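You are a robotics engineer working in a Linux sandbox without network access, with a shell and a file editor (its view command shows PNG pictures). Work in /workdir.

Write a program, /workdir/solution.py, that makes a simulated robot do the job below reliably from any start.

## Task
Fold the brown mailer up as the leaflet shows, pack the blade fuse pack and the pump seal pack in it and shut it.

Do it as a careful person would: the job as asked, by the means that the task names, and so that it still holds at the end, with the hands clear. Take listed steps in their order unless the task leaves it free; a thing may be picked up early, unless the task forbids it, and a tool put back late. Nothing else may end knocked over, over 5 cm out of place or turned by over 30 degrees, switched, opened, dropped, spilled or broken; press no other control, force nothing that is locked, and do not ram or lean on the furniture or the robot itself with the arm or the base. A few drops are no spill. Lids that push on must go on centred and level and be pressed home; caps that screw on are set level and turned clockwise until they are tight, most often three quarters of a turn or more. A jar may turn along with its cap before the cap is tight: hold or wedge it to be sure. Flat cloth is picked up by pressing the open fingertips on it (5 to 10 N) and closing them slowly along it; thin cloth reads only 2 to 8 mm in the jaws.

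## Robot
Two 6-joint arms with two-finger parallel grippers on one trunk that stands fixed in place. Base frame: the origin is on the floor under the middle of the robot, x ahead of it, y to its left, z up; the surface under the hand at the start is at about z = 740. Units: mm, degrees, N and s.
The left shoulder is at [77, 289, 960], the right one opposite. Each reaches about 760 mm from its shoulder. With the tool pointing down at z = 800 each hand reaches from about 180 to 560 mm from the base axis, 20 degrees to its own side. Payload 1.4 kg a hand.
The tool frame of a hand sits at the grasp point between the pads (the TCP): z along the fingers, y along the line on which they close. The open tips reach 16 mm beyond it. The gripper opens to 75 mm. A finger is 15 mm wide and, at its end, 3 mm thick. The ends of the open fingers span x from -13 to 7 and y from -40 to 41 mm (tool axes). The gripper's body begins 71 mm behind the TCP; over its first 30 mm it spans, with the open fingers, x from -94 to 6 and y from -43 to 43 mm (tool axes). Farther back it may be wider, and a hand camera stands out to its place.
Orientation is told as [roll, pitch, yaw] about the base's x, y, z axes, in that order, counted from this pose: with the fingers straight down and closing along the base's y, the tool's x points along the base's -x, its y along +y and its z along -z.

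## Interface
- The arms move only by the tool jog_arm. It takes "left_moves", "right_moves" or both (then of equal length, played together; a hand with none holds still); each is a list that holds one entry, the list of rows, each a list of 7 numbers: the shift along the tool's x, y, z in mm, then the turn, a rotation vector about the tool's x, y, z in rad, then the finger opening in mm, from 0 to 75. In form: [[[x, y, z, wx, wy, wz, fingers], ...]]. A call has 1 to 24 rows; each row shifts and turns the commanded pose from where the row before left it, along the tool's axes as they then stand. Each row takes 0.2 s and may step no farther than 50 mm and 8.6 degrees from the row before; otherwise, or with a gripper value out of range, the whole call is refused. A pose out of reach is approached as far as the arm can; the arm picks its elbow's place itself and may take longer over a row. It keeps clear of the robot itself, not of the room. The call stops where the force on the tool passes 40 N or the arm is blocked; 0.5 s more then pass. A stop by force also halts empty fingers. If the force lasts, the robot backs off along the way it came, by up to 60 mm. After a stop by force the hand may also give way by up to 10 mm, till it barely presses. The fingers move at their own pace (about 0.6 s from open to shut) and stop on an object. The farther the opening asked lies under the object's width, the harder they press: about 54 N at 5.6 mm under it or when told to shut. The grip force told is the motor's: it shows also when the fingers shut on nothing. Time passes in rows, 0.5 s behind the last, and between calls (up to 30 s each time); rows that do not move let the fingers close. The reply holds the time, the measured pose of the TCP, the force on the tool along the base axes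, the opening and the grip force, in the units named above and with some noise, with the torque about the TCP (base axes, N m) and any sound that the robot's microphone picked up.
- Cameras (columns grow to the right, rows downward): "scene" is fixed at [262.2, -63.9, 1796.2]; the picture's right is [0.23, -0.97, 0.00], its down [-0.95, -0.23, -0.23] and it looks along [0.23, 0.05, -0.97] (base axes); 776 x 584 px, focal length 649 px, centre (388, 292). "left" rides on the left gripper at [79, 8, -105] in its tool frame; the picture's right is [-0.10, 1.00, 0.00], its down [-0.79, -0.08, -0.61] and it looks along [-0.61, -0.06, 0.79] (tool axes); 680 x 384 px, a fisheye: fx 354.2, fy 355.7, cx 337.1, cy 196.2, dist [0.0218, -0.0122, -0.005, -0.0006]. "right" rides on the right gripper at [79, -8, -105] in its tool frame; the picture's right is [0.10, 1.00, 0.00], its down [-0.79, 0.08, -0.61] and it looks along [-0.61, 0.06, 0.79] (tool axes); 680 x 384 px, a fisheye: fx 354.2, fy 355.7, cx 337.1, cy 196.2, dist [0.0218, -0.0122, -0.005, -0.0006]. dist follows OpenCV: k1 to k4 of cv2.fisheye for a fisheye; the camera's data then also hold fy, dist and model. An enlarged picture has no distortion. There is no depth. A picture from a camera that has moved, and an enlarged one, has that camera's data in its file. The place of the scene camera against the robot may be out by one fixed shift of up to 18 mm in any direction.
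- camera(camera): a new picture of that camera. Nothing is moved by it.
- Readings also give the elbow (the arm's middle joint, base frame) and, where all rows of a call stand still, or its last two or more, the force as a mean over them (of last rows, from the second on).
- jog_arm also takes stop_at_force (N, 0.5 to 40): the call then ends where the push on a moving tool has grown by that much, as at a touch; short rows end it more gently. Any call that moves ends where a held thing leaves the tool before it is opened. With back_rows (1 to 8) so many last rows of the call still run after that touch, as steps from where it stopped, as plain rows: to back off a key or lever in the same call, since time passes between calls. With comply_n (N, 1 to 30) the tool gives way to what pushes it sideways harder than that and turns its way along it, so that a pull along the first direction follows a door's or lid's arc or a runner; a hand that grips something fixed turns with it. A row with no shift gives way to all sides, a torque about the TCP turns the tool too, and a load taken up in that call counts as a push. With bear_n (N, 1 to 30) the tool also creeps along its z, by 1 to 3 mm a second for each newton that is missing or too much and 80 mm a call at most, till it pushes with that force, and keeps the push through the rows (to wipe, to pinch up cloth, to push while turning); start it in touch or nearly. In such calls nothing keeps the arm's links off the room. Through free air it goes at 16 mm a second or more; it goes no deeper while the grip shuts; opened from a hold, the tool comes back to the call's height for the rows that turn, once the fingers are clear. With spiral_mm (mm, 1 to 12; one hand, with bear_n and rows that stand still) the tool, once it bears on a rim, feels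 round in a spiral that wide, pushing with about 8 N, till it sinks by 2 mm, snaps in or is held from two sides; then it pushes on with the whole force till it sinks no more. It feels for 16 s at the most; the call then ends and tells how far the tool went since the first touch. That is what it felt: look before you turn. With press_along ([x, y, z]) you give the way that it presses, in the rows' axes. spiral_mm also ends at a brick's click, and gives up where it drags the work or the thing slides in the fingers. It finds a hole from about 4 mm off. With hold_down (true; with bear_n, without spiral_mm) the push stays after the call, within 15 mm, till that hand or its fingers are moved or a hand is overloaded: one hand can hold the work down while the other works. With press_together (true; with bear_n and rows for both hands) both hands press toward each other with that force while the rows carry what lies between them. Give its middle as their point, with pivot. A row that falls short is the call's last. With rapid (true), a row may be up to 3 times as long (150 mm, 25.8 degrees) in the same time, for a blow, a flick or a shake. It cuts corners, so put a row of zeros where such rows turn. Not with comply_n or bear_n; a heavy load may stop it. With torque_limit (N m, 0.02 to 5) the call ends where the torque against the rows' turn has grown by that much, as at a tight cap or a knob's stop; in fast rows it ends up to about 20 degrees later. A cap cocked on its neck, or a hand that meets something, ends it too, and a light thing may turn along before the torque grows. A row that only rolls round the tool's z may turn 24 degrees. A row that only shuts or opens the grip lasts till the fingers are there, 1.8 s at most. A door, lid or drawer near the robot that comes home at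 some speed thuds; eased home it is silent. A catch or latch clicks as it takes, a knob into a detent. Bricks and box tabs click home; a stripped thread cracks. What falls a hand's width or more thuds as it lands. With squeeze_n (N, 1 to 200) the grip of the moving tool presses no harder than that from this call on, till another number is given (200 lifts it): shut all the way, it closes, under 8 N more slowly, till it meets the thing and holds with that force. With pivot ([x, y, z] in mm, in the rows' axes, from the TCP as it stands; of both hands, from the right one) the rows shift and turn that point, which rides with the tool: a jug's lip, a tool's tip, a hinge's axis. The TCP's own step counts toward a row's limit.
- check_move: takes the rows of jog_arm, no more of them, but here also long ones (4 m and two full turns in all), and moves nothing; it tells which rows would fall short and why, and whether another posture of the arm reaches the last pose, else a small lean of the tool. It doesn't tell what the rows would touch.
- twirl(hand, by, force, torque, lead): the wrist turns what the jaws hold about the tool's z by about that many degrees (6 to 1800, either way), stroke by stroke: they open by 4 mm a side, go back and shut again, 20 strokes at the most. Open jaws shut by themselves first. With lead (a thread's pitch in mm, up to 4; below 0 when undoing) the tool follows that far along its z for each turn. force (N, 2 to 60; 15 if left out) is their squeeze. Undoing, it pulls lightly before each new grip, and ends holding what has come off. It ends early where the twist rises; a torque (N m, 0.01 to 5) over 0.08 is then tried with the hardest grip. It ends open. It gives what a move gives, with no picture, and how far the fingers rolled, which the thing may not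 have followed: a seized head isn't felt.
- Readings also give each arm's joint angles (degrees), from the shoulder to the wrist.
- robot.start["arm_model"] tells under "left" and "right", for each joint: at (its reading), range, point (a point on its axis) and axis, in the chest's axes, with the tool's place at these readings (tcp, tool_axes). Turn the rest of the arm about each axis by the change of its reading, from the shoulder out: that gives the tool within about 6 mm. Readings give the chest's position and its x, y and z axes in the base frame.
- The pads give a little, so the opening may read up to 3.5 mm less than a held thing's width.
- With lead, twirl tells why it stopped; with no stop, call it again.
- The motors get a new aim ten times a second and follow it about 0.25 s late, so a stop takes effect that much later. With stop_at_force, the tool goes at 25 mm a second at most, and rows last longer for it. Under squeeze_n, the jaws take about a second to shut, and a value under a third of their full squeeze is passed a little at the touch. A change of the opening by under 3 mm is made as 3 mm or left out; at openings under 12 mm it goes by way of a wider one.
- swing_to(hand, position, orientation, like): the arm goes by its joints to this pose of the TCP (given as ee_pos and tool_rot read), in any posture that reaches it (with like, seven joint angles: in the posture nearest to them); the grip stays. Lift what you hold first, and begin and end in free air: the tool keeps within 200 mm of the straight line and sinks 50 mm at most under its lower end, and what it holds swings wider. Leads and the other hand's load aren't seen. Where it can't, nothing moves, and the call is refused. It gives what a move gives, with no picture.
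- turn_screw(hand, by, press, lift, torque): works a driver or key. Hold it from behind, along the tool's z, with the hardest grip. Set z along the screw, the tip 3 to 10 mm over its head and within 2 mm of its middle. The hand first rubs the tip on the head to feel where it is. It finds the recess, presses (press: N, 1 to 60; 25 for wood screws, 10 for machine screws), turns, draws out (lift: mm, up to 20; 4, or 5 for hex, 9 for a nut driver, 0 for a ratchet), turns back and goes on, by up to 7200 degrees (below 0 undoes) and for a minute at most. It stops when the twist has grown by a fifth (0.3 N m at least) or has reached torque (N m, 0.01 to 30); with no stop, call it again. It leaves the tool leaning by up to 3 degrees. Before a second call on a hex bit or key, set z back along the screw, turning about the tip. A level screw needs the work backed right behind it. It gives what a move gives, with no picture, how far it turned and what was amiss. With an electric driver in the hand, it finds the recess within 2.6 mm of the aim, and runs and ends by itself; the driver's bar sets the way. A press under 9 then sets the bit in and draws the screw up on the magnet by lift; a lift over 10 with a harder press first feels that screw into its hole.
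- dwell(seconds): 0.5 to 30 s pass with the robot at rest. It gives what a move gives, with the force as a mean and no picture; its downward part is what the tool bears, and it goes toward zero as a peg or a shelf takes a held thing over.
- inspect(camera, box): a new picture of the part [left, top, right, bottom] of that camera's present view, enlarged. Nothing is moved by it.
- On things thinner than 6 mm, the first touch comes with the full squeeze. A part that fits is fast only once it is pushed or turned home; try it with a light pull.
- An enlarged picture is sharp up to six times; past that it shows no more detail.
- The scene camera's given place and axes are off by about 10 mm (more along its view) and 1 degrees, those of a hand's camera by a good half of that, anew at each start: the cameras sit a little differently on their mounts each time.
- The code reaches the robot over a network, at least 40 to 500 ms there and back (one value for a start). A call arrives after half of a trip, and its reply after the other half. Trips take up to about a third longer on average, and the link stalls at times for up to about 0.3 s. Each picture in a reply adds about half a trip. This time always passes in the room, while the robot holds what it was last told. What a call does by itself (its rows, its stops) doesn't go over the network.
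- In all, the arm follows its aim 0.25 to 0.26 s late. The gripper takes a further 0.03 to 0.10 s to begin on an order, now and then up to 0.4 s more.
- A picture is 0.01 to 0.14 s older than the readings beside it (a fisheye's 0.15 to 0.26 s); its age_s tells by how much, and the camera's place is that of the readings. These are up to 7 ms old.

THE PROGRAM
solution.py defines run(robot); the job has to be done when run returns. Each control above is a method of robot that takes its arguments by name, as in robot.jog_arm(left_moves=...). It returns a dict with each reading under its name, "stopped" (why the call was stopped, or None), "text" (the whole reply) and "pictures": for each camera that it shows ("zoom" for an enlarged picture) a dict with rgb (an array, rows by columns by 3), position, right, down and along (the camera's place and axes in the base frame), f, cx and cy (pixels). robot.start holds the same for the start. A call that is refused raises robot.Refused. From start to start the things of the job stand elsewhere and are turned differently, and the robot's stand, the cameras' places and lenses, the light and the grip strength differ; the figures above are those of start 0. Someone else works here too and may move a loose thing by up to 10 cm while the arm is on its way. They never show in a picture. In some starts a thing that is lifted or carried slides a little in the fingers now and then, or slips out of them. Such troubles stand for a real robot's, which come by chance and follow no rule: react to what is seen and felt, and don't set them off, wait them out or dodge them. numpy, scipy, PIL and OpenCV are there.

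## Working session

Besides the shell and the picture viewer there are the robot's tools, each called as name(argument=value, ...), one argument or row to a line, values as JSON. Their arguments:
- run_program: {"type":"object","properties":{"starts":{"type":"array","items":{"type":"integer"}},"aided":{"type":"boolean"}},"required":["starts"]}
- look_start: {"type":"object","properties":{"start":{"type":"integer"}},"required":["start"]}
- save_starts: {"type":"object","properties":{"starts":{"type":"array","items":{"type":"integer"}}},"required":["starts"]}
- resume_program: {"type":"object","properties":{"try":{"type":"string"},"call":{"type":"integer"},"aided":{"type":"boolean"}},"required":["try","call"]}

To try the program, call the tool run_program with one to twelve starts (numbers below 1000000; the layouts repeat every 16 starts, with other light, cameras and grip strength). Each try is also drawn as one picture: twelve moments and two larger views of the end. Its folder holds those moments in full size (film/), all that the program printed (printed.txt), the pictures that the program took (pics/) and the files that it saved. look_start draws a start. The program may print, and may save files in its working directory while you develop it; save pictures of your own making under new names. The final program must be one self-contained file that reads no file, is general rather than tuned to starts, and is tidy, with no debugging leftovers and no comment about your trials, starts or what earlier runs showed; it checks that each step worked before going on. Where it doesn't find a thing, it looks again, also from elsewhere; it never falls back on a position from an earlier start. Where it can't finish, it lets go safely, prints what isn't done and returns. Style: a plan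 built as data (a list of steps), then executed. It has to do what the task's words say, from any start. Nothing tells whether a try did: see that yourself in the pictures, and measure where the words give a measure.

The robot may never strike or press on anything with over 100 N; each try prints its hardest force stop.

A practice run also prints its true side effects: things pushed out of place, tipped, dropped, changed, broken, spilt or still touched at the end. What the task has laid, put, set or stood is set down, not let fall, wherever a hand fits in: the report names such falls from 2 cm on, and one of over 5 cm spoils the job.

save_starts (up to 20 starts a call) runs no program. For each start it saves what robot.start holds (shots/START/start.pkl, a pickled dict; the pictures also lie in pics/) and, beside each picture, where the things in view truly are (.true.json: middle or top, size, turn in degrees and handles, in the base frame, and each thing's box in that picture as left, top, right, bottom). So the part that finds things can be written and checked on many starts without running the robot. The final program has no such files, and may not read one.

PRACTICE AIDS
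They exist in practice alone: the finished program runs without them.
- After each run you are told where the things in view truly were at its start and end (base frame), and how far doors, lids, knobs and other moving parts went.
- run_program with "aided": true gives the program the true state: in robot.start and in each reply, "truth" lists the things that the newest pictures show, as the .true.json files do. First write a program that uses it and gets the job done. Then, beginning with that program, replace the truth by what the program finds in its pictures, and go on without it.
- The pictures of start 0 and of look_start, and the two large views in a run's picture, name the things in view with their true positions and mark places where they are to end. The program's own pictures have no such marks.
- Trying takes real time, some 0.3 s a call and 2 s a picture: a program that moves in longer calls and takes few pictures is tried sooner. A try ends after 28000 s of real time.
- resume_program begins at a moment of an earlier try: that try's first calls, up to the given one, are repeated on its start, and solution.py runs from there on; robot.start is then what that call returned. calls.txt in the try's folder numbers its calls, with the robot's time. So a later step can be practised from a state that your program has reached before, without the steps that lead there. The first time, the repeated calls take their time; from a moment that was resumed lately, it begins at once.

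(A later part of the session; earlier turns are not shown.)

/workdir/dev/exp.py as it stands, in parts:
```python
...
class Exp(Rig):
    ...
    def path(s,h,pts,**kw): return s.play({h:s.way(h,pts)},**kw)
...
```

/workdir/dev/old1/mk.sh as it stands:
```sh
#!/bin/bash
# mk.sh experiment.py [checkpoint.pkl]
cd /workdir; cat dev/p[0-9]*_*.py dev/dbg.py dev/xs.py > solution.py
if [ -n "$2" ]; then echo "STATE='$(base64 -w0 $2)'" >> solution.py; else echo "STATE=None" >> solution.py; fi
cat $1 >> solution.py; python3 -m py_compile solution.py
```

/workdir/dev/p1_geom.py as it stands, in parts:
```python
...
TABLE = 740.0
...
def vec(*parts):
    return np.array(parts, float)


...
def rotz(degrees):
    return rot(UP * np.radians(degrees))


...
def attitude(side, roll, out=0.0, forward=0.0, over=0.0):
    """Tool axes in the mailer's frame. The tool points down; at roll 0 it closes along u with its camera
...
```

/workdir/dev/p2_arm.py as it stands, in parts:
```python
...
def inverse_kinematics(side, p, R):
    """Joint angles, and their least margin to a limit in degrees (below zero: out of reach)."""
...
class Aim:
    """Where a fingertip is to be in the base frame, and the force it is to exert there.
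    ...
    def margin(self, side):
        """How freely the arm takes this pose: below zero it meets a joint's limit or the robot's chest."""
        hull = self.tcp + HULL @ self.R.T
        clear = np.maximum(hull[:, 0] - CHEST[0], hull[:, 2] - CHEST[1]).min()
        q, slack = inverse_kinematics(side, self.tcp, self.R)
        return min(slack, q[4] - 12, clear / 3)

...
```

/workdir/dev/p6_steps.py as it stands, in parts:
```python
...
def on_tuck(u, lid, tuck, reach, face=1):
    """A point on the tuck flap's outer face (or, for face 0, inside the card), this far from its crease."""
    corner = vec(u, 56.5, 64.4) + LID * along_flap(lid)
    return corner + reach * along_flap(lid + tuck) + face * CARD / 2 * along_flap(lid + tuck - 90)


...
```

```bash
cd /workdir; cat dev/dbg.py dev/mk.sh; cat dev/ed.py; ls runs | tail -20
```

```text
# ======================= development only
import pickle, base64, sys
np.set_printoptions(precision=1, suppress=True, linewidth=200)
TN = {'front wall': 'front', 'back wall': 'back', 'tuck flap': 'tuck', 'lid': 'lid'}
for _n in SIDE:
    TN.update({f'{_n} front ear': f'{_n} front ear', f'{_n} back ear': f'{_n} back ear', f'{_n} outer wall': f'{_n} outer',
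               f'{_n} wall top': f'{_n} top', f'{_n} inner wall': f'{_n} inner', f'{_n} lid wing': f'{_n} wing'})
def short(n): return {'front': 'F', 'back': 'B', 'lid': 'lid', 'tuck': 'tk'}.get(n) or (('e' + n.split()[1][0].upper()) if 'ear' in n else n.split()[1][0]) + n[0].upper()
class Spy:
    def __init__(s, robot, n=0):
        s._r, s.n, s.start, s.Refused, s.T, s.ang, s.seen = robot, n, robot.start, robot.Refused, {}, {}, []
        s.upd(robot.start)
    def upd(s, r):
        s.time = r.get('time', getattr(s, 'time', 0))
        if r.get('truth') is not None:
            s.seen = []
            for t in r['truth']:
                s.T[t['name']] = t
                if 'now' in t and t['name'][13:] in TN: s.ang[TN[t['name'][13:]]] = t['now']; s.seen.append(TN[t['name'][13:]])
    def __getattr__(s, k):
        f = getattr(s._r, k)
        def g(**a):
            r = f(**a); s.n += 1; s.upd(r)
            if k != 'camera' and k != 'inspect' and not globals().get('FAKE'):
                for l in r['text'].split('\n'):
                    if l and not l.startswith(('time', 'left_', 'right_', 'chest', 'left joints', 'right joints', 'stops so far')): log(f'  >>#{s.n} ' + l[:170], not re.search('held thing|click', l))
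            return r
        return g
def gripper_cloud(gap):
    P = []; L = []
    for z in (16, 12, 8, 4, 0, -5, -10, -15, -21, -28, -35, -42, -50, -56):
        t = np.interp(-z, [-16, 0, 15, 28, 42, 56], [2, 5, 9, 16, 26, 26]); x0 = np.interp(-z, [-16, 25, 40, 50], [-5, -43, -62, -94])
        for x in np.linspace(x0, 6.5, int((6.5 - x0) / 7) + 2):
            for s in (-1, 1):
                for y in (0, t): P.append([x, s * (gap / 2 + y), z]); L.append('tip' if z > -1 else 'finger')
    def box(x0, x1, y0, y1, z0, z1, name):
        for x in np.linspace(x0, x1, int((x1 - x0) / 11) + 2):
            for y in np.linspace(y0, y1, int((y1 - y0) / 11) + 2):
                for z in np.linspace(z0, z1, int((z1 - z0) / 11) + 2):
                    if x in (x0, x1) or y in (y0, y1) or z in (z0, z1): P.append([x, y, z]); L.append(name)
    box(-94, 6, -43, 43, -85, -56, 'body'); box(77, 97, -12, 12, -125, -98, 'cam'); box(-15, 77, -5, 5, -127, -117, 'stalk')
    for z in np.linspace(-200, -85, 10):
        for a in np.arange(0, 360, 24): P.append([-44 + 31 * cos(a), 31 * sin(a), z]); L.append('wrist')
    return np.array(P), np.array(L)
_CL = {}
def cloud(aim):
    g = int(round(aim.gap / 3) * 3)
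    if g not in _CL: _CL[g] = gripper_cloud(g)
    return aim.tcp + _CL[g][0] @ aim.R.T, _CL[g][1]
ARMS = 42; _JOB = []
def check_aims(rig, paths):
    from scipy.spatial import cKDTree
    worst = {}
    def note(k, v, txt):
        if k not in worst or v < worst[k][0]: worst[k] = (v, txt)
    def cmd(n, a):
        q = inverse_kinematics(SIDE[n], a.tcp, a.R)[0]; p, R = forward_kinematics(SIDE[n], q + levers(SIDE[n], q, a.point) @ a.push / STIFFNESS)[:2]
        return Aim(p + R @ vec(1, 0, 16), R, a.gap)
    for k in range(max(map(len, paths.values()))):
        A = {n: (paths[n][min(k, len(paths[n]) - 1)] if n in paths else rig.hands[n].aim) for n in SIDE}
        for tag, B in (('', A), ('cmd', {n: cmd(n, a) for n, a in A.items()})):
            C = {n: cloud(a) for n, a in B.items()}
            for n in paths:
                a = B[n]; q, m = inverse_kinematics(SIDE[n], a.tcp, a.R); P, L = C[n]
                if m < 3 or not 12 < q[4] < 165: note(n + ' ik', m, f'{tag} wp{k} q={q}')
                h = np.maximum(P[:, 0] - 163, P[:, 2] - 865); i = h.argmin()
                if h[i] < 6: note(n + ' chest', h[i], f'{tag} wp{k} {L[i]}')
                h = np.where(L == 'tip', 99, P[:, 2] - TABLE - (L != 'finger') * 4); i = h.argmin()
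                if h[i] < 1 and not tag: note(n + ' table', h[i], f'wp{k} {L[i]}')
            d, j = cKDTree(C['left'][0]).query(C['right'][0]); d = d - 22 * (np.isin(C['right'][1], ('cam', 'stalk')) | np.isin(C['left'][1][j], ('cam', 'stalk'))); i = d.argmin()
            if d[i] < 14: note('hands', d[i], f"{tag} wp{k} R {C['right'][1][i]} L {C['left'][1][j[i]]}")
            if not tag and _JOB and globals().get('FAKE'):
                for n in paths:
                    a = B[n]; ax, at = forward_kinematics(SIDE[n], inverse_kinematics(SIDE[n], a.tcp, a.R)[0])[2:]; o = -SIDE[n] * ax[4]; e1 = ax[3]; e2 = np.cross(o, e1)
                    mot = np.array([at[4] + o * d + r * (cos(t) * e1 + sin(t) * e2) for d in (35, 55, 78, 100) for t in range(0, 360, 20) for r in (16, 33)])
                    keep = ~np.isin(C[n][1], ('tip', 'finger')); P = np.r_[C[n][0][keep], mot]; L = np.r_[C[n][1][keep], ['motor'] * len(mot)]; sh = _JOB[0].shape
                    for j, name in enumerate(NAMES):
                        Q = (P - sh.t[j]) @ sh.R[j]; near = np.flatnonzero(np.abs(Q[:, 2] - 1.35) < 14)
                        for i in near:
                            e = max(0, -cv2.pointPolygonTest(np.float32(PANELS[name][3]), (float(Q[i, 0]), float(Q[i, 1])), True)); d = np.hypot(e, Q[i, 2] - 1.35) - 1.35
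                            if d < 10: note(f'{n} {L[i]} vs {name}', d, f'wp{k}')
                    if mot[:, 2].min() < TABLE + 25: note(n + ' motor table', mot[:, 2].min() - TABLE, f'wp{k}')
            K = {}
            for n, a in B.items():
                ax, at = forward_kinematics(SIDE[n], inverse_kinematics(SIDE[n], a.tcp, a.R)[0])[2:]; o = -SIDE[n] * ax[4]
                K[n] = np.r_[np.linspace(at[2], at[3], 14), np.linspace(at[3], at[4], 4), np.linspace(at[4], at[4] + 80 * o, 5), np.linspace(at[3], at[4] + 80 * o, 5)]
            d = min(cKDTree(K['left']).query(K['right'])[0].min() - 76, *(cKDTree(K[n]).query(C[OTHER[n]][0])[0].min() - 38 for n in SIDE))
            if d < ARMS: note('arms', d, f'{tag} wp{k}')
    for k, (v, txt) in worst.items(): log(f'  !! {sys._getframe(4).f_code.co_name}:{sys._getframe(4).f_lineno} {k} {v:.0f} {txt}', globals().get('FAKE'))
_move = Rig.move
def _checked(s, paths, **o):
    check_aims(s, paths); return _move(s, paths, **o)
Rig.move = _checked

HOLDS['floor'] = ((25, 6, 0), (90, 35, 12), 28, 105)
def save(J, k):
    S = J.rig.robot; d = {a: v for a, v in J.__dict__.items() if a != 'rig'}; d['shape'] = (J.shape.origin, J.shape.yaw, J.shape.angles)
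    pickle.dump(dict(job=d, n=S.n, T=S.T, ang=S.ang, k=k, scene0={**S.start['pictures']['scene'], 'rgb': S.start['pictures']['scene']['rgb'].shape},
                     hands={n: {**h.__dict__, 'aim': h.aim.__dict__} for n, h in J.rig.hands.items()}), open(f'ck_{k:02d}.pkl', 'wb'))
def restore(robot):
    d = pickle.loads(base64.b64decode(STATE)); J = Job.__new__(Job); J.__dict__.update(d['job']); J.shape = Shape(*J.shape)
    J.rig = Rig.__new__(Rig); J.rig.clicks = 0; J.__dict__.setdefault('locked', set()); S = J.rig.robot = Spy(robot, d['n']); J.rig.hands = {}
    S.T = {**d['T'], **S.T}; S.ang = {**d['ang'], **S.ang}; S.start = {'pictures': {'scene': {**d['scene0'], 'rgb': np.zeros(d['scene0']['rgb'], 'u1')}}}
    for n, v in d['hands'].items():
        h = J.rig.hands[n] = Hand.__new__(Hand); h.__dict__.update(v); h.aim = Aim(**v['aim'])
    return J, FIRST or d['k']
_VIEWS = []; _SEEN = set(); _FIT = [0, 0]; _LAST = {}
_view = Bench.view
def view(J, camera, enlarged=False):
    v = _view(J, camera, enlarged); _VIEWS.append((camera, v)); _SEEN.update(J.rig.robot.seen); del _VIEWS[:-5]; return v
Bench.view = view
_refine = refine
def refine(*a):
    r = _refine(*a); _FIT[:] = r[1:]; return r
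def pack_view(c, v): return dict(cam=c, png=cv2.imencode('.png', v.picture['rgb'])[1], meta={k: x for k, x in v.picture.items() if k != 'rgb'}, place=v.place, axes=v.axes, balls=v.balls)
_measure = Bench.measure
def measure(J, cameras, expected):
    if globals().get('FAKE'):
        J.shape = Shape(J.shape.origin, J.shape.yaw, {**J.shape.angles, **expected}); return True
    S = J.rig.robot; del _VIEWS[:]; _SEEN.clear(); b = J.shape; ok = _measure(J, cameras, expected); s = J.shape; m = S.T.get('brown mailer')
    pickle.dump(dict(views=[pack_view(*v) for v in _VIEWS], before=(b.origin, b.yaw, b.angles), after=(s.origin, s.yaw, s.angles), expected=expected, ok=ok, ang=dict(S.ang), seen=set(_SEEN), T=dict(S.T)), open(f'see_{S.n:04d}.pkl', 'wb'))
    out = ''
    for n in NAMES[1:]:
        t = S.ang.get(n) if n in _SEEN else None; a = s.angles[n]
        if n in expected or abs(a - _LAST.get(n, 0)) > 4 or t is not None and abs(t - a) > 5: out += f' {short(n)}={a:.0f}' + (f'({t:.0f})' if t is not None and abs(t - a) > 2 else ''); _LAST[n] = a
    line = f"{'' if ok else 'BAD '}{s.origin[0]:.0f},{s.origin[1]:.0f},{s.yaw:.0f}" + (f" d{s.origin[0] - m['centre'][0]:.0f},{s.origin[1] - m['centre'][1]:.0f},{s.yaw - m['yaw']:.0f}" + (f" tilt{m['tilt']}" if m['tilt'] else '') if m else '') + f' q{_FIT[0]:.2f}/{_FIT[1]}' + out
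    log(f'   #{S.n} {line}', not ok); _ROW.append(out.strip()); return ok
Bench.measure = measure
_ROW = []
def log(line, loud=False):
    open('log.txt', 'a').write(line + '\n')
    if loud or LOUD: print(line)
_calibrate = calibrate
def calibrate(hands, views, *a):
    r = _calibrate(hands, views, *a); log(f'   cal {[len(v) for v in views.values()]} {r[2]:.2f}'); return r
_run = Bench.run
def traced(J, paths, **o):
    r = _checked(J, paths, **o); f = sys._getframe(1)
    while f.f_code.co_name in ('run', 'follow', 'carry'): f = f.f_back
    job = f.f_locals.get('self'); S = J.robot; out = ''
    if isinstance(job, Bench):
        for n in paths:
            w = job.way(n); out += f' {n[0]}{w.tip().round()} e{(w.tip() - w.local(w.hand.aim)).round()} p{w.flip * (w.M.T @ w.hand.aim.push)} g{w.hand.width:.0f}'.replace('. ', ' ').replace('.]', ']').replace('  ', ' ').replace('[ ', '[')
    ch = ' '.join(f'{short(n)}={a:.0f}' for n, a in S.ang.items() if abs(a - _TR.get(n, 0)) > 1.5); _TR.update({n: a for n, a in S.ang.items() if abs(a - _TR.get(n, 0)) > 1.5}); m = S.T.get('brown mailer')
    open('log.txt', 'a').write(f"      .{S.n} {f.f_code.co_name}{'' if r else ' STOP'}{out} | {ch} | {'%.0f %.0f %.0f' % (*m['centre'][:2], m['yaw']) if m else ''}{' tilt%s' % m['tilt'] if m and m['tilt'] else ''}\n"); return r
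_TR = {}
Rig.move = traced
def run(robot):
    J, first = restore(robot) if STATE and robot.start['time'] > 5 else (Job(Spy(robot)), 0); S = J.rig.robot; summary = []; _JOB.append(J)
    for k, step in enumerate(PLAN):
        if k < first: continue
        if k >= LAST: break
        save(J, k); log(f'{k} {step[0]} call {S.n} t={S.time:.0f}'); count = [0]; del _ROW[:]
        def act(*a): count[0] += 1; return step[1](*a)
        try: perform(J, (step[0], act, *step[2:]))
        except (Failed, robot.Refused) as e:
            log(f'FAILED {k} {step[0]} call {S.n}: {e} | {_ROW[-4:]}', True); break
        finally:
            if count[0]: summary.append(f'{k}' + '+' * (count[0] - 1))
    else: k += 1; J.finish()
    save(J, k) if k >= LAST else None
    print('steps', *summary, 'DONE' if k == len(PLAN) else '', f't={S.time:.0f}')
#!/bin/bash
# mk.sh LAST LOUD [checkpoint.pkl [FIRST]]   (development build)
cd /workdir; cat dev/p[0-9]*_*.py dev/dbg.py > solution.py; echo "LAST=$1; LOUD=$2; FIRST=${4:-0}" >> solution.py
if [ -n "$3" ]; then echo "STATE='$(base64 -w0 $3)'" >> solution.py; python3 -c "import pickle;print('call',pickle.load(open('$3','rb'))['n'])"; else echo "STATE=None" >> solution.py; fi
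python3 -m py_compile solution.py
def sub(p,a,b):
    p='/workdir/dev/'+p; s=open(p).read(); assert s.count(a)==1,(p,a,s.count(a)); open(p,'w').write(s.replace(a,b))
def between(p,a,b,new):
    p='/workdir/dev/'+p; s=open(p).read(); assert s.count(a)==1,(p,a,s.count(a)); i=s.index(a); j=s.index(b,i); open(p,'w').write(s[:i]+new+s[j:])
056_start14
057_start14
058_start14
059_start14
060_start14
061_start14
062_start12
062_start3
062_start9
063_start12
064_start12
065_start12
066_start12
067_start12
068_start12
069_start12
070_start12
071_start12
072_start3
073_start12
```

```bash
cd /workdir; cat runs/073_start12/log.txt | cut -c1-190 | head -150
```

```text
29 fold the tuck flap call 592 t=1098
      .593 fold_tuck r[51 49 208] e[-1 0 -3] p[0 0 0] g50 | eFR=90 eFL=90 tL=92 oL=90 iL=87 oR=90 tR=84 F=90 iR=96 eBL=90 eBR=90 B=89 wL=94 lid=4 wR=94 | 383 -9 -87
      .595 fold_tuck r[53 19 180] e[1 0 -2] p[0 0 0] g2 | lid=6 tk=72 | 384 -8 -87
      .596 fold_tuck r[53 19 179] e[1 0 -5] p[0  1.6 -4.9] g36 | lid=11 tk=66 | 384 -8 -87
      .597 fold_tuck r[53 17 178] e[1 2 2] p[-0.1 1.6 -4 ] g36 |  | 384 -8 -87
      .598 fold_tuck r[52 20 178] e[-0 4 11] p[-0.1 1.4 -3.9] g36 | tk=69 | 384 -8 -87
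      .599 fold_tuck r[51 25 177] e[-1 5 18] p[-0.1 1.1 -4.8] g37 | lid=9 tk=74 | 384 -8 -87
      .600 fold_tuck r[51 33 177] e[-1 6 23] p[-0  1.4 -5 ] g37 | lid=6 tk=80 | 384 -8 -87
      .602 fold_tuck r[173 -35 222] e[3 10 2] p[0 0 0] g44 | tk=47 | 384 -8 -87
      .603 see r[196 -32 133] e[1 -2 -2] p[0 0 0] g44 |  | 384 -8 -87
   #605 388,-9,-88 d4,-1,-1 q0.94/188 F=91 B=92 lid=4(6) tk=50 eFL=90 eBL=90 wL=101(94) oL=90 tL=90(92) iL=90(87) eFR=90 eBR=90 wR=92(94) oR=90 tR=90(84) iR=90
      .606 fold_tuck r[50 12 190] e[-2 -2 -4] p[0 0 0] g50 |  | 384 -8 -87
      .608 fold_tuck r[49 18 181] e[-3 -0 -2] p[0 0 0] g2 | tk=73 | 384 -9 -87
      .609 fold_tuck r[51 18 179] e[-1 -1 -5] p[0  1.6 -4.9] g36 | lid=9 tk=75 | 384 -9 -87
      .610 fold_tuck r[50 17 178] e[-2 1 2] p[0.1 1.7 -4 ] g36 |  | 384 -9 -87
      .611 fold_tuck r[49 19 176] e[-3 3 10] p[0.3 1.6 -3.9] g36 | tk=80 | 384 -9 -87
      .612 fold_tuck r[49 25 169] e[-3 4 10] p[0.5 1.3 -4.7] g36 | lid=6 tk=101 | 384 -9 -87
      .613 fold_tuck r[49 30 161] e[-3 3 7] p[0.4 1.4 -4.9] g36 | tk=124 | 384 -9 -87
      .614 fold_tuck r[49 40 159] e[-3 4 10] p[0.4 1.7 -5 ] g36 | lid=2 tk=135 | 384 -9 -87
      .615 fold_tuck r[50 48 156] e[-2 3 10] p[0.3 1.9 -5 ] g36 | lid=-1 tk=143 | 384 -9 -87
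      .616 fold_tuck r[50 50 145] e[-2 1 -0] p[0.3 1.9 -5.1] g36 | lid=-2 tk=155 | 384 -9 -87
      .617 fold_tuck r[63 40 109] e[11 -10 -36] p[0.4 1.8 -5 ] g36 | lid=3 wR=90 | 384 -9 -87
      .619 fold_tuck r[174 -36 221] e[4 9 1] p[0 0 0] g44 | tk=65 wR=87 | 384 -9 -87
      .620 see r[196 -32 133] e[1 -2 -2] p[0 0 0] g44 |  | 384 -9 -87
   #622 388,-9,-88 d4,-0,-1 q0.94/196 tk=68 wL=100(94) tR=90(84)
      .623 fold_tuck r[51 18 184] e[-1 0 -3] p[0 0 0] g50 |  | 384 -9 -87
      .624 fold_tuck r[51 18 176] e[-1 -1 -8] p[-0  0.2 -0.6] g36 | tk=85 | 384 -9 -87
      .625 fold_tuck r[52 16 173] e[-0 0 -2] p[0.1 0.6 -0.6] g36 | lid=5 tk=88 | 384 -9 -87
      .626 fold_tuck r[52 18 166] e[-0 1 -1] p[0.1 0.9 -1.1] g36 | tk=102 | 384 -9 -87
      .627 fold_tuck r[52 23 161] e[-0 2 1] p[0.2 1.1 -1.8] g36 | lid=3 tk=115 | 384 -9 -87
      .628 fold_tuck r[51 28 155] e[-1 1 1] p[0.2 1.3 -2.6] g36 | tk=129 | 384 -9 -87
      .629 fold_tuck r[51 37 150] e[-1 1 1] p[0.2 1.7 -3.4] g36 | tk=143 | 384 -9 -87
      .630 fold_tuck r[51 46 149] e[-1 2 3] p[0.3 1.8 -3.5] g36 | lid=-1 tk=150 | 384 -9 -87
      .631 fold_tuck r[51 50 145] e[-1 1 -0] p[0.4 1.6 -3.8] g36 | lid=-2 tk=155 | 384 -9 -87
      .632 fold_tuck r[53 47 139] e[1 -2 -6] p[0.5 1.6 -3.8] g36 |  | 384 -9 -87
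      .634 fold_tuck r[173 -36 222] e[3 9 2] p[0 0 0] g44 | lid=2 tk=92 | 384 -9 -87
      .635 see r[195 -32 134] e[-0 -2 -1] p[0 0 0] g44 |  | 384 -9 -87
   #637 388,-10,-88 d4,-1,-1 q0.94/184 tk=94(92) wL=101(94) tR=90(84)
30 tilt the lid call 637 t=1228
      .638 let_go l[53 -57 45] e[-1 2 2] p[-0 0 0] g3 |  | 384 -9 -87
      .640 let_go l[171 -62 132] e[1 8 2] p[-0 0 0] g36 |  | 384 -9 -87
      .641 see l[194 -32 135] e[-1 -2 -0] p[-0 0 0] g36 |  | 384 -9 -87
   #644 388,-10,-88 d4,-1,-1 q0.91/319 wL=96 wR=86 tR=90(84) iR=90(96)
      .645 tilt_lid r[6 45 179] e[-2 1 6] p[0 0 -2] g24 |  | 384 -9 -87
      .646 tilt_lid r[6 33 175] e[-2 -3 3] p[0 -0.6 -5 ] g24 | lid=9 tk=107 | 384 -9 -87
      .647 tilt_lid r[6 21 171] e[-2 -5 2] p[0.2 -0.1 -5.3] g24 | B=91 lid=14 tk=110 | 384 -9 -87
      .648 tilt_lid r[7  9 160] e[-1 4 -0] p[0.4 0.4 -4.5] g24 | tk=119 | 384 -9 -87
      .649 tilt_lid r[7  2 156] e[-1 13 5] p[0.4 0.4 -3.5] g24 | lid=19 tk=121 | 384 -9 -87
      .650 tilt_lid r[7 -3 135] e[-1 2 1] p[0.5 -0.5 -3.8] g24 | lid=41 tk=110 | 383 -9 -87
      .651 tilt_lid r[8 -15 122] e[-0 -1 -2] p[0.6 -0.7 -3.5] g24 | lid=53 tk=104 | 382 -10 -87
      .652 tilt_lid r[8 -22 114] e[0 1 1] p[0.6 -0.6 -3.1] g24 | lid=59 tk=101 | 381 -11 -87
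      .653 tilt_lid r[8 -23 113] e[0 6 12] p[0.6 -0.7 -3 ] g24 |  | 381 -11 -87
      .655 tilt_lid r[173 -9 204] e[3 1 4] p[0 0 0] g24 | tk=92 | 382 -10 -87
      .656 see r[196 -29 137] e[1 1 2] p[0 0 0] g24 |  | 382 -10 -87
   #659 386,-12,-88 d4,-2,-1 q0.94/260 lid=29 tk=93 tR=90(84) iR=90(96)
31 shut the lid call 659 t=1265
      .660 shut_lid r[6 -9 135] e[-2 -2 1] p[0 0 0] g68 | lid=30 | 382 -10 -87
      .661 shut_lid r[8 -11 132] e[-0 -3 1] p[0  0 -0.7] g49 | lid=37 tk=97 | 382 -11 -87
      .662 shut_lid r[9 -13 125] e[1 -4 0] p[0  0.3 -1.3] g44 | lid=40 tk=107 | 382 -11 -87
      .663 shut_lid r[9 -12 118] e[1 -3 -0] p[-0  0.6 -1.6] g38 | lid=43 tk=122 | 382 -11 -87
      .664 shut_lid r[9 -19 105] e[1 -3 2] p[-0.1 0.9 -1.7] g33 | lid=53 tk=129 | 383 -11 -88
   #666 387,-12,-88 d4,-1,0 q0.91/136 lid=52 tk=134 tR=90(84) iR=90(96)
      .667 shut_lid r[7 -24 97] e[-1 -4 1] p[0  0 -1.7] g32 | lid=59 | 383 -11 -88
      .668 shut_lid r[7 -26 88] e[-1 -4 -1] p[0.1 0.4 -1.7] g32 | lid=66 | 384 -11 -88
      .669 shut_lid r[7 -28 81] e[-1 -4 -2] p[0.1 0.7 -1.5] g32 | lid=70 | 384 -11 -88
      .670 shut_lid r[8 -3 96] e[0 9 1] p[-0 -0.5 -3 ] g75 | lid=65 tk=105 | 382 -13 -89
      .671 shut_lid r[9 -12 83] e[1 6 -2] p[0  0 -4.5] g75 | lid=77 tk=100 wR=89 | 378 -14 -90
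      .672 shut_lid r[9 -19 75] e[1 1 -2] p[-0.1 -0.6 -4.3] g75 | lid=85 tk=95 | 373 -16 -91
      .673 shut_lid r[9 -19 68] e[1 2 -0] p[-0.2 -0.7 -4.1] g75 | lid=91 tk=93 | 373 -16 -91
      .674 shut_lid r[9 -19 68] e[1 2 3] p[-0.3 -0.9 -4.1] g75 |  | 373 -16 -91
      .675 shut_lid r[10 -19 68] e[1 0 1] p[0  0 -10] g75 |  | 373 -16 -91
      .677 release r[4 -11 146] e[-6 8 8] p[0 0 0] g75 | lid=71 tk=103 | 373 -16 -91
      .678 see r[198 -32 136] e[3 -2 1] p[0 0 0] g75 |  | 373 -16 -91
   #681 376,-17,-91 d3,-1,-0 q0.82/208 lid=88(71) tk=89 tR=90(84) iR=90(96)
      .682 park l[444 -106 183] e[-1 -0 -2] p[-0 0 0] g36 r[414 -87 186] e[-2 -0 1] p[0 0 0] g75 |  | 373 -16 -91
```

```bash
cd /workdir; ls runs/061_start14 runs/060_start14; cat runs/061_start14/printed.txt | cut -c1-260 | tail -40; cat runs/060_start14/printed.txt | cut -c1-260 | tail -40; cat dev/x17.py | head -90
```

```text
runs/060_start14:
calls.txt
film
film.png
pics
printed.txt
solution.py
view_513_right.pkl
view_514_left.pkl
view_524_right.pkl
view_525_left.pkl
view_527_right.pkl
view_529_right.pkl
view_531_right.pkl
view_534_right.pkl
view_538_left.pkl

runs/061_start14:
calls.txt
ck_L.pkl
film
film.png
pics
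printed.txt
solution.py
view_519_right.pkl
view_522_right.pkl
view_523_left.pkl
view_533_right.pkl
view_534_left.pkl
view_536_right.pkl
view_541_right.pkl
view_543_right.pkl
view_546_right.pkl
view_550_left.pkl
    [ 11 26 167] e[ 3 -6 -6] x[-0.2 0.5 0.5] g24 | 5 115
    [ 11 23 162] e[ 3 2 -8] x[-0.5 0.4 1.2] g24 | 7 124
    [ 10 17 160] e[ 2 11 -3] x[-0.7 -0.6 1.5] g24 | 10 124
    [ 7  0 158] e[-1 11 5] x[-0.6 -1.6 1 ] g24 | 15 122
    [ 7 -4 141] e[-1 -2 5] x[-0.5 -1.4 0.6] g24 | 34 111
  >>#514 stopped in row 3 (right hand): the held thing left the tool; the commanded pose is now the measured one
    [ 8 -20 126] e[-0 -7 1] x[-0.4 -0.9 0.5] g24 | 49 101
    [ 8 -29 114] e[-0 -7 1] x[-0.4 -0.3 0.4] g24 | 59 95
    [ 8 -35 101] e[ 0 -6 0] x[-0.5 0.3 0.4] g24 | 69 90
#519 tilted | F=90 B=91 lid=69 tk=89 eFL=90 wL=96 tL=94 iL=86 eBR=90 wR=90 oR=90 tR=90 iR=90 | M 371 9 -88 | r[  8.1 -35.2 100.7] e[ 0.1 -6.3  0.3] f[-0.4  0.6 -1.9] g24
#524 free | lid=34 oL=90 | M 378 10 -87 |
CK L call 524 t=1099
    [ 13 -23 120] e[ 5 -8 -6] x[-0.4 0.7 0.6] g53 | 47 91
    [ 9 -18 117] e[ 1 -4 -3] x[-0.6 1.1 0.8] g48 | 49 98
    [ 7 -15 114] e[-1 -1 0] x[-0.5 1.2 0.8] g42 | 51 104
    [ 7 -21 104] e[-1 -0 1] x[-0.4 1.2 0.7] g42 | 57 103
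    [ 6 -22 99] e[-2 3 5] x[-0.2 1  0.2] g42 | 59 104
    [ 5 -26 89] e[-3 2 2] x[0.1 0.8 0.1] g42 | 66 105
    [ 6 -28 82] e[-2 3 3] x[ 0.3 0.5 -0.1] g44 | 69 104
#534 68 | lid=69 tk=104 eFR=90 | M 392 13 -88 | r[  5.8 -27.6  82.3] e[-2.2  2.9  2.5] f[ 0.6 -0.4 -0.4] g44
#536 opened |  | M 385 11 -89 | r[ 6.9  0.5 94.6] e[-1.1 13.6  0.7] f[ 0.2 -2.4 -1.1] g75
    [ 11 -18 79] e[ 3 0 -7] x[-0.3 -0  0.6] g75 | 80 98
    [ 11 -19 73] e[ 3 2 -4] x[-0.6 -0.2 0.9] g75 | 85 94
    [ 11 -19 66] e[ 3 2 -2] x[-0.9 -0.4 1.1] g75 | 91 90
    [ 11 -19 66] e[3 2 1] x[-1.2 -0.6 1 ] g75 | 91 90
#541 shut | lid=91 tk=90 | M 374 5 -92 | r[ 11.1 -18.7  65.9] e[3.1 2.4 1.5] f[-1.9 -0.4 -4.6] g75
#543 pressed |  | M 374 5 -92 | r[ 12.7 -20.7  63.4] e[ 4.7  0.4 -1. ] f[ -0.9   0.2 -12.6] g75
#546 free |  | M 374 5 -92 | r[  8.7 -13.9 130.5] e[-4.1  6.7  7.2] f[-0.1 -0.3 -1.8] g75
#550 end |  | M 374 5 -92 |
    [ 11  4 161] e[ 3 -1 -6] x[-0.2 0.1 0.5] g66 | 4 108
    [ 10 -7 149] e[ 2 6 -5] x[-0.5 -0.4 1 ] g61 | -3 107
    [ 9 -24 142] e[ 1 1 -2] x[-0.5 -0.5 1.2] g55 | -4 114
    [ 8 -30 136] e[-0 4 2] x[-0.5 -0.8 1 ] g52 | -3 119
#514 tilted | F=90 B=90 lid=-3 tk=119 wL=96 oL=90 tL=94 iL=86 eBR=90 wR=90 oR=90 tR=90 iR=90 | M 341 9 -89 | r[  7.7 -30.  135.7] e[-0.3  3.6  2.2] f[-0.8 -0.6 -1.1] g52
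    [ 7 -10 128] e[-1 -1 0] x[ 0.1 0.1 -0 ] g48 | 2 127
  >>#516 stopped in row 2 (right hand): the held thing left the tool; the commanded pose is now the measured one
    [ 13 -16 116] e[ 5 -8 -7] x[-0.3 0.8 0.6] g40 | 7 140
    [ 12 -18 113] e[ 4 -2 -1] x[-0.7 1.1 0.7] g40 | 13 143
    [ 8 -18 110] e[0 4 6] x[-0.7 0.7 0.1] g40 | 18 147
    [ 6 -24 97] e[-2 2 2] x[-0.5 0.5 -0.1] g40 | 26 143
    [ 6 -30 88] e[-2 -1 0] x[-0.3 0.6 -0.1] g40 | 33 138
    [ 6 -30 83] e[-2 1 3] x[-0.1 0.5 -0.4] g40 | 38 138
#525 68 | lid=38 tk=138 eFR=90 | M 333 12 -87 | r[  5.7 -29.9  82.8] e[-2.3  1.5  2.7] f[-0.7  1.  -1.8] g40
#527 opened | lid=3 tk=92 | M 333 10 -86 | r[  4.5   8.6 106.6] e[-3.5 23.6 11.9] f[-0.8 -2.7 -4.5] g75
    [ 4  9 105] e[-4 28 19] x[ 0.2 -1.6 -1.1] g75 | 7 92
#529 shut | lid=8 | M 333 10 -86 tilt4 | r[  3.9   9.4 104.8] e[-4.1 27.5 19. ] f[ -2.5  -1.1 -10.1] g75
#531 pressed |  | M 334 10 -86 tilt4 | r[  5.3   8.2 102.2] e[-2.7 26.3 16.4] f[ -2.5  -0.8 -16.3] g75
#534 free | lid=11 tk=79 | M 334 9 -86 | r[  2.6  11.9 166.7] e[-2.8  4.3  4.7] f[ 0.3 -0.4 -0.6] g75
#538 end | lid=13 | M 334 9 -86 |cat: dev/x17.py: No such file or directory
```

```bash
cd /workdir; cat dev/p[0-9]*_*.py > /tmp/sol.py; cat > /tmp/k1.py <<'E'
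import sys; sys.path.insert(0,'/tmp')
from sol import *
np.set_printoptions(precision=0,suppress=True)
for x0 in (368,395,425):
  M=rotz(-90); o=vec(x0,0,TABLE)
  for out in (15,21,28,36):
    s=''
    for lid,t in ((4,0),(2,40),(0,70),(-3,80),(-5,85)):
        a=Aim(o+M@on_tuck(52,lid,t,42,0),M@attitude(1,90,out,0,lid+t),0)
        q,m=inverse_kinematics(1,a.tcp,a.R); s+=f' {m:.0f}/{a.margin(1):.0f}'
        if t in(0,85): s+=str(q)
    print(x0,out,s)
E
python3 /tmp/k1.py
```

```text
368 15  18/18[ 36.  30.  67.  70.  80. -54.] 55/41 29/29 26/19 19/15[ 59.  22. 150. -69. 133. -78.]
368 21  23/23[ 33.  26.  74.  65.  75. -55.] 50/40 25/25 22/19 15/15[ 56.  21. 154. -73. 125. -80.]
368 28  29/29[ 31.  23.  80.  59.  68. -57.] 45/41 20/20 18/18 10/10[ 53.  20. 157. -78. 114. -81.]
368 36  36/36[ 27.  19.  87.  52.  60. -58.] 41/41 17/17 13/13 5/5[ 48.  20. 161. -83. 101. -82.]
395 15  12/12[ 34.  37.  57.  75.  80. -56.] 59/50 32/29 28/19 20/18[ 54.  24. 146. -68. 128. -80.]
395 21  19/19[ 31.  33.  64.  69.  74. -57.] 54/49 28/28 24/19 16/16[ 52.  23. 150. -72. 120. -81.]
395 28  26/26[ 29.  29.  72.  62.  68. -59.] 50/47 24/24 19/19 12/12[ 48.  22. 153. -76. 110. -82.]
395 36  33/33[ 26.  25.  79.  55.  60. -60.] 45/45 21/21 15/15 8/8[ 43.  22. 156. -80.  97. -83.]
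425 15  1/1[ 32.  46.  41.  82.  79. -58.] 59/59 36/29 29/27 21/21[ 50.  27. 142. -67. 124. -81.]
425 21  8/8[ 29.  41.  51.  74.  74. -59.] 57/57 33/28 25/25 18/18[ 47.  25. 145. -70. 116. -82.]
425 28  15/15[ 27.  36.  60.  67.  67. -61.] 55/55 29/29 21/21 14/14[ 44.  25. 148. -74. 105. -83.]
425 36  23/23[ 24.  32.  69.  60.  59. -62.] 51/51 26/26 18/18 11/11[ 39.  24. 151. -77.  93. -84.]
```

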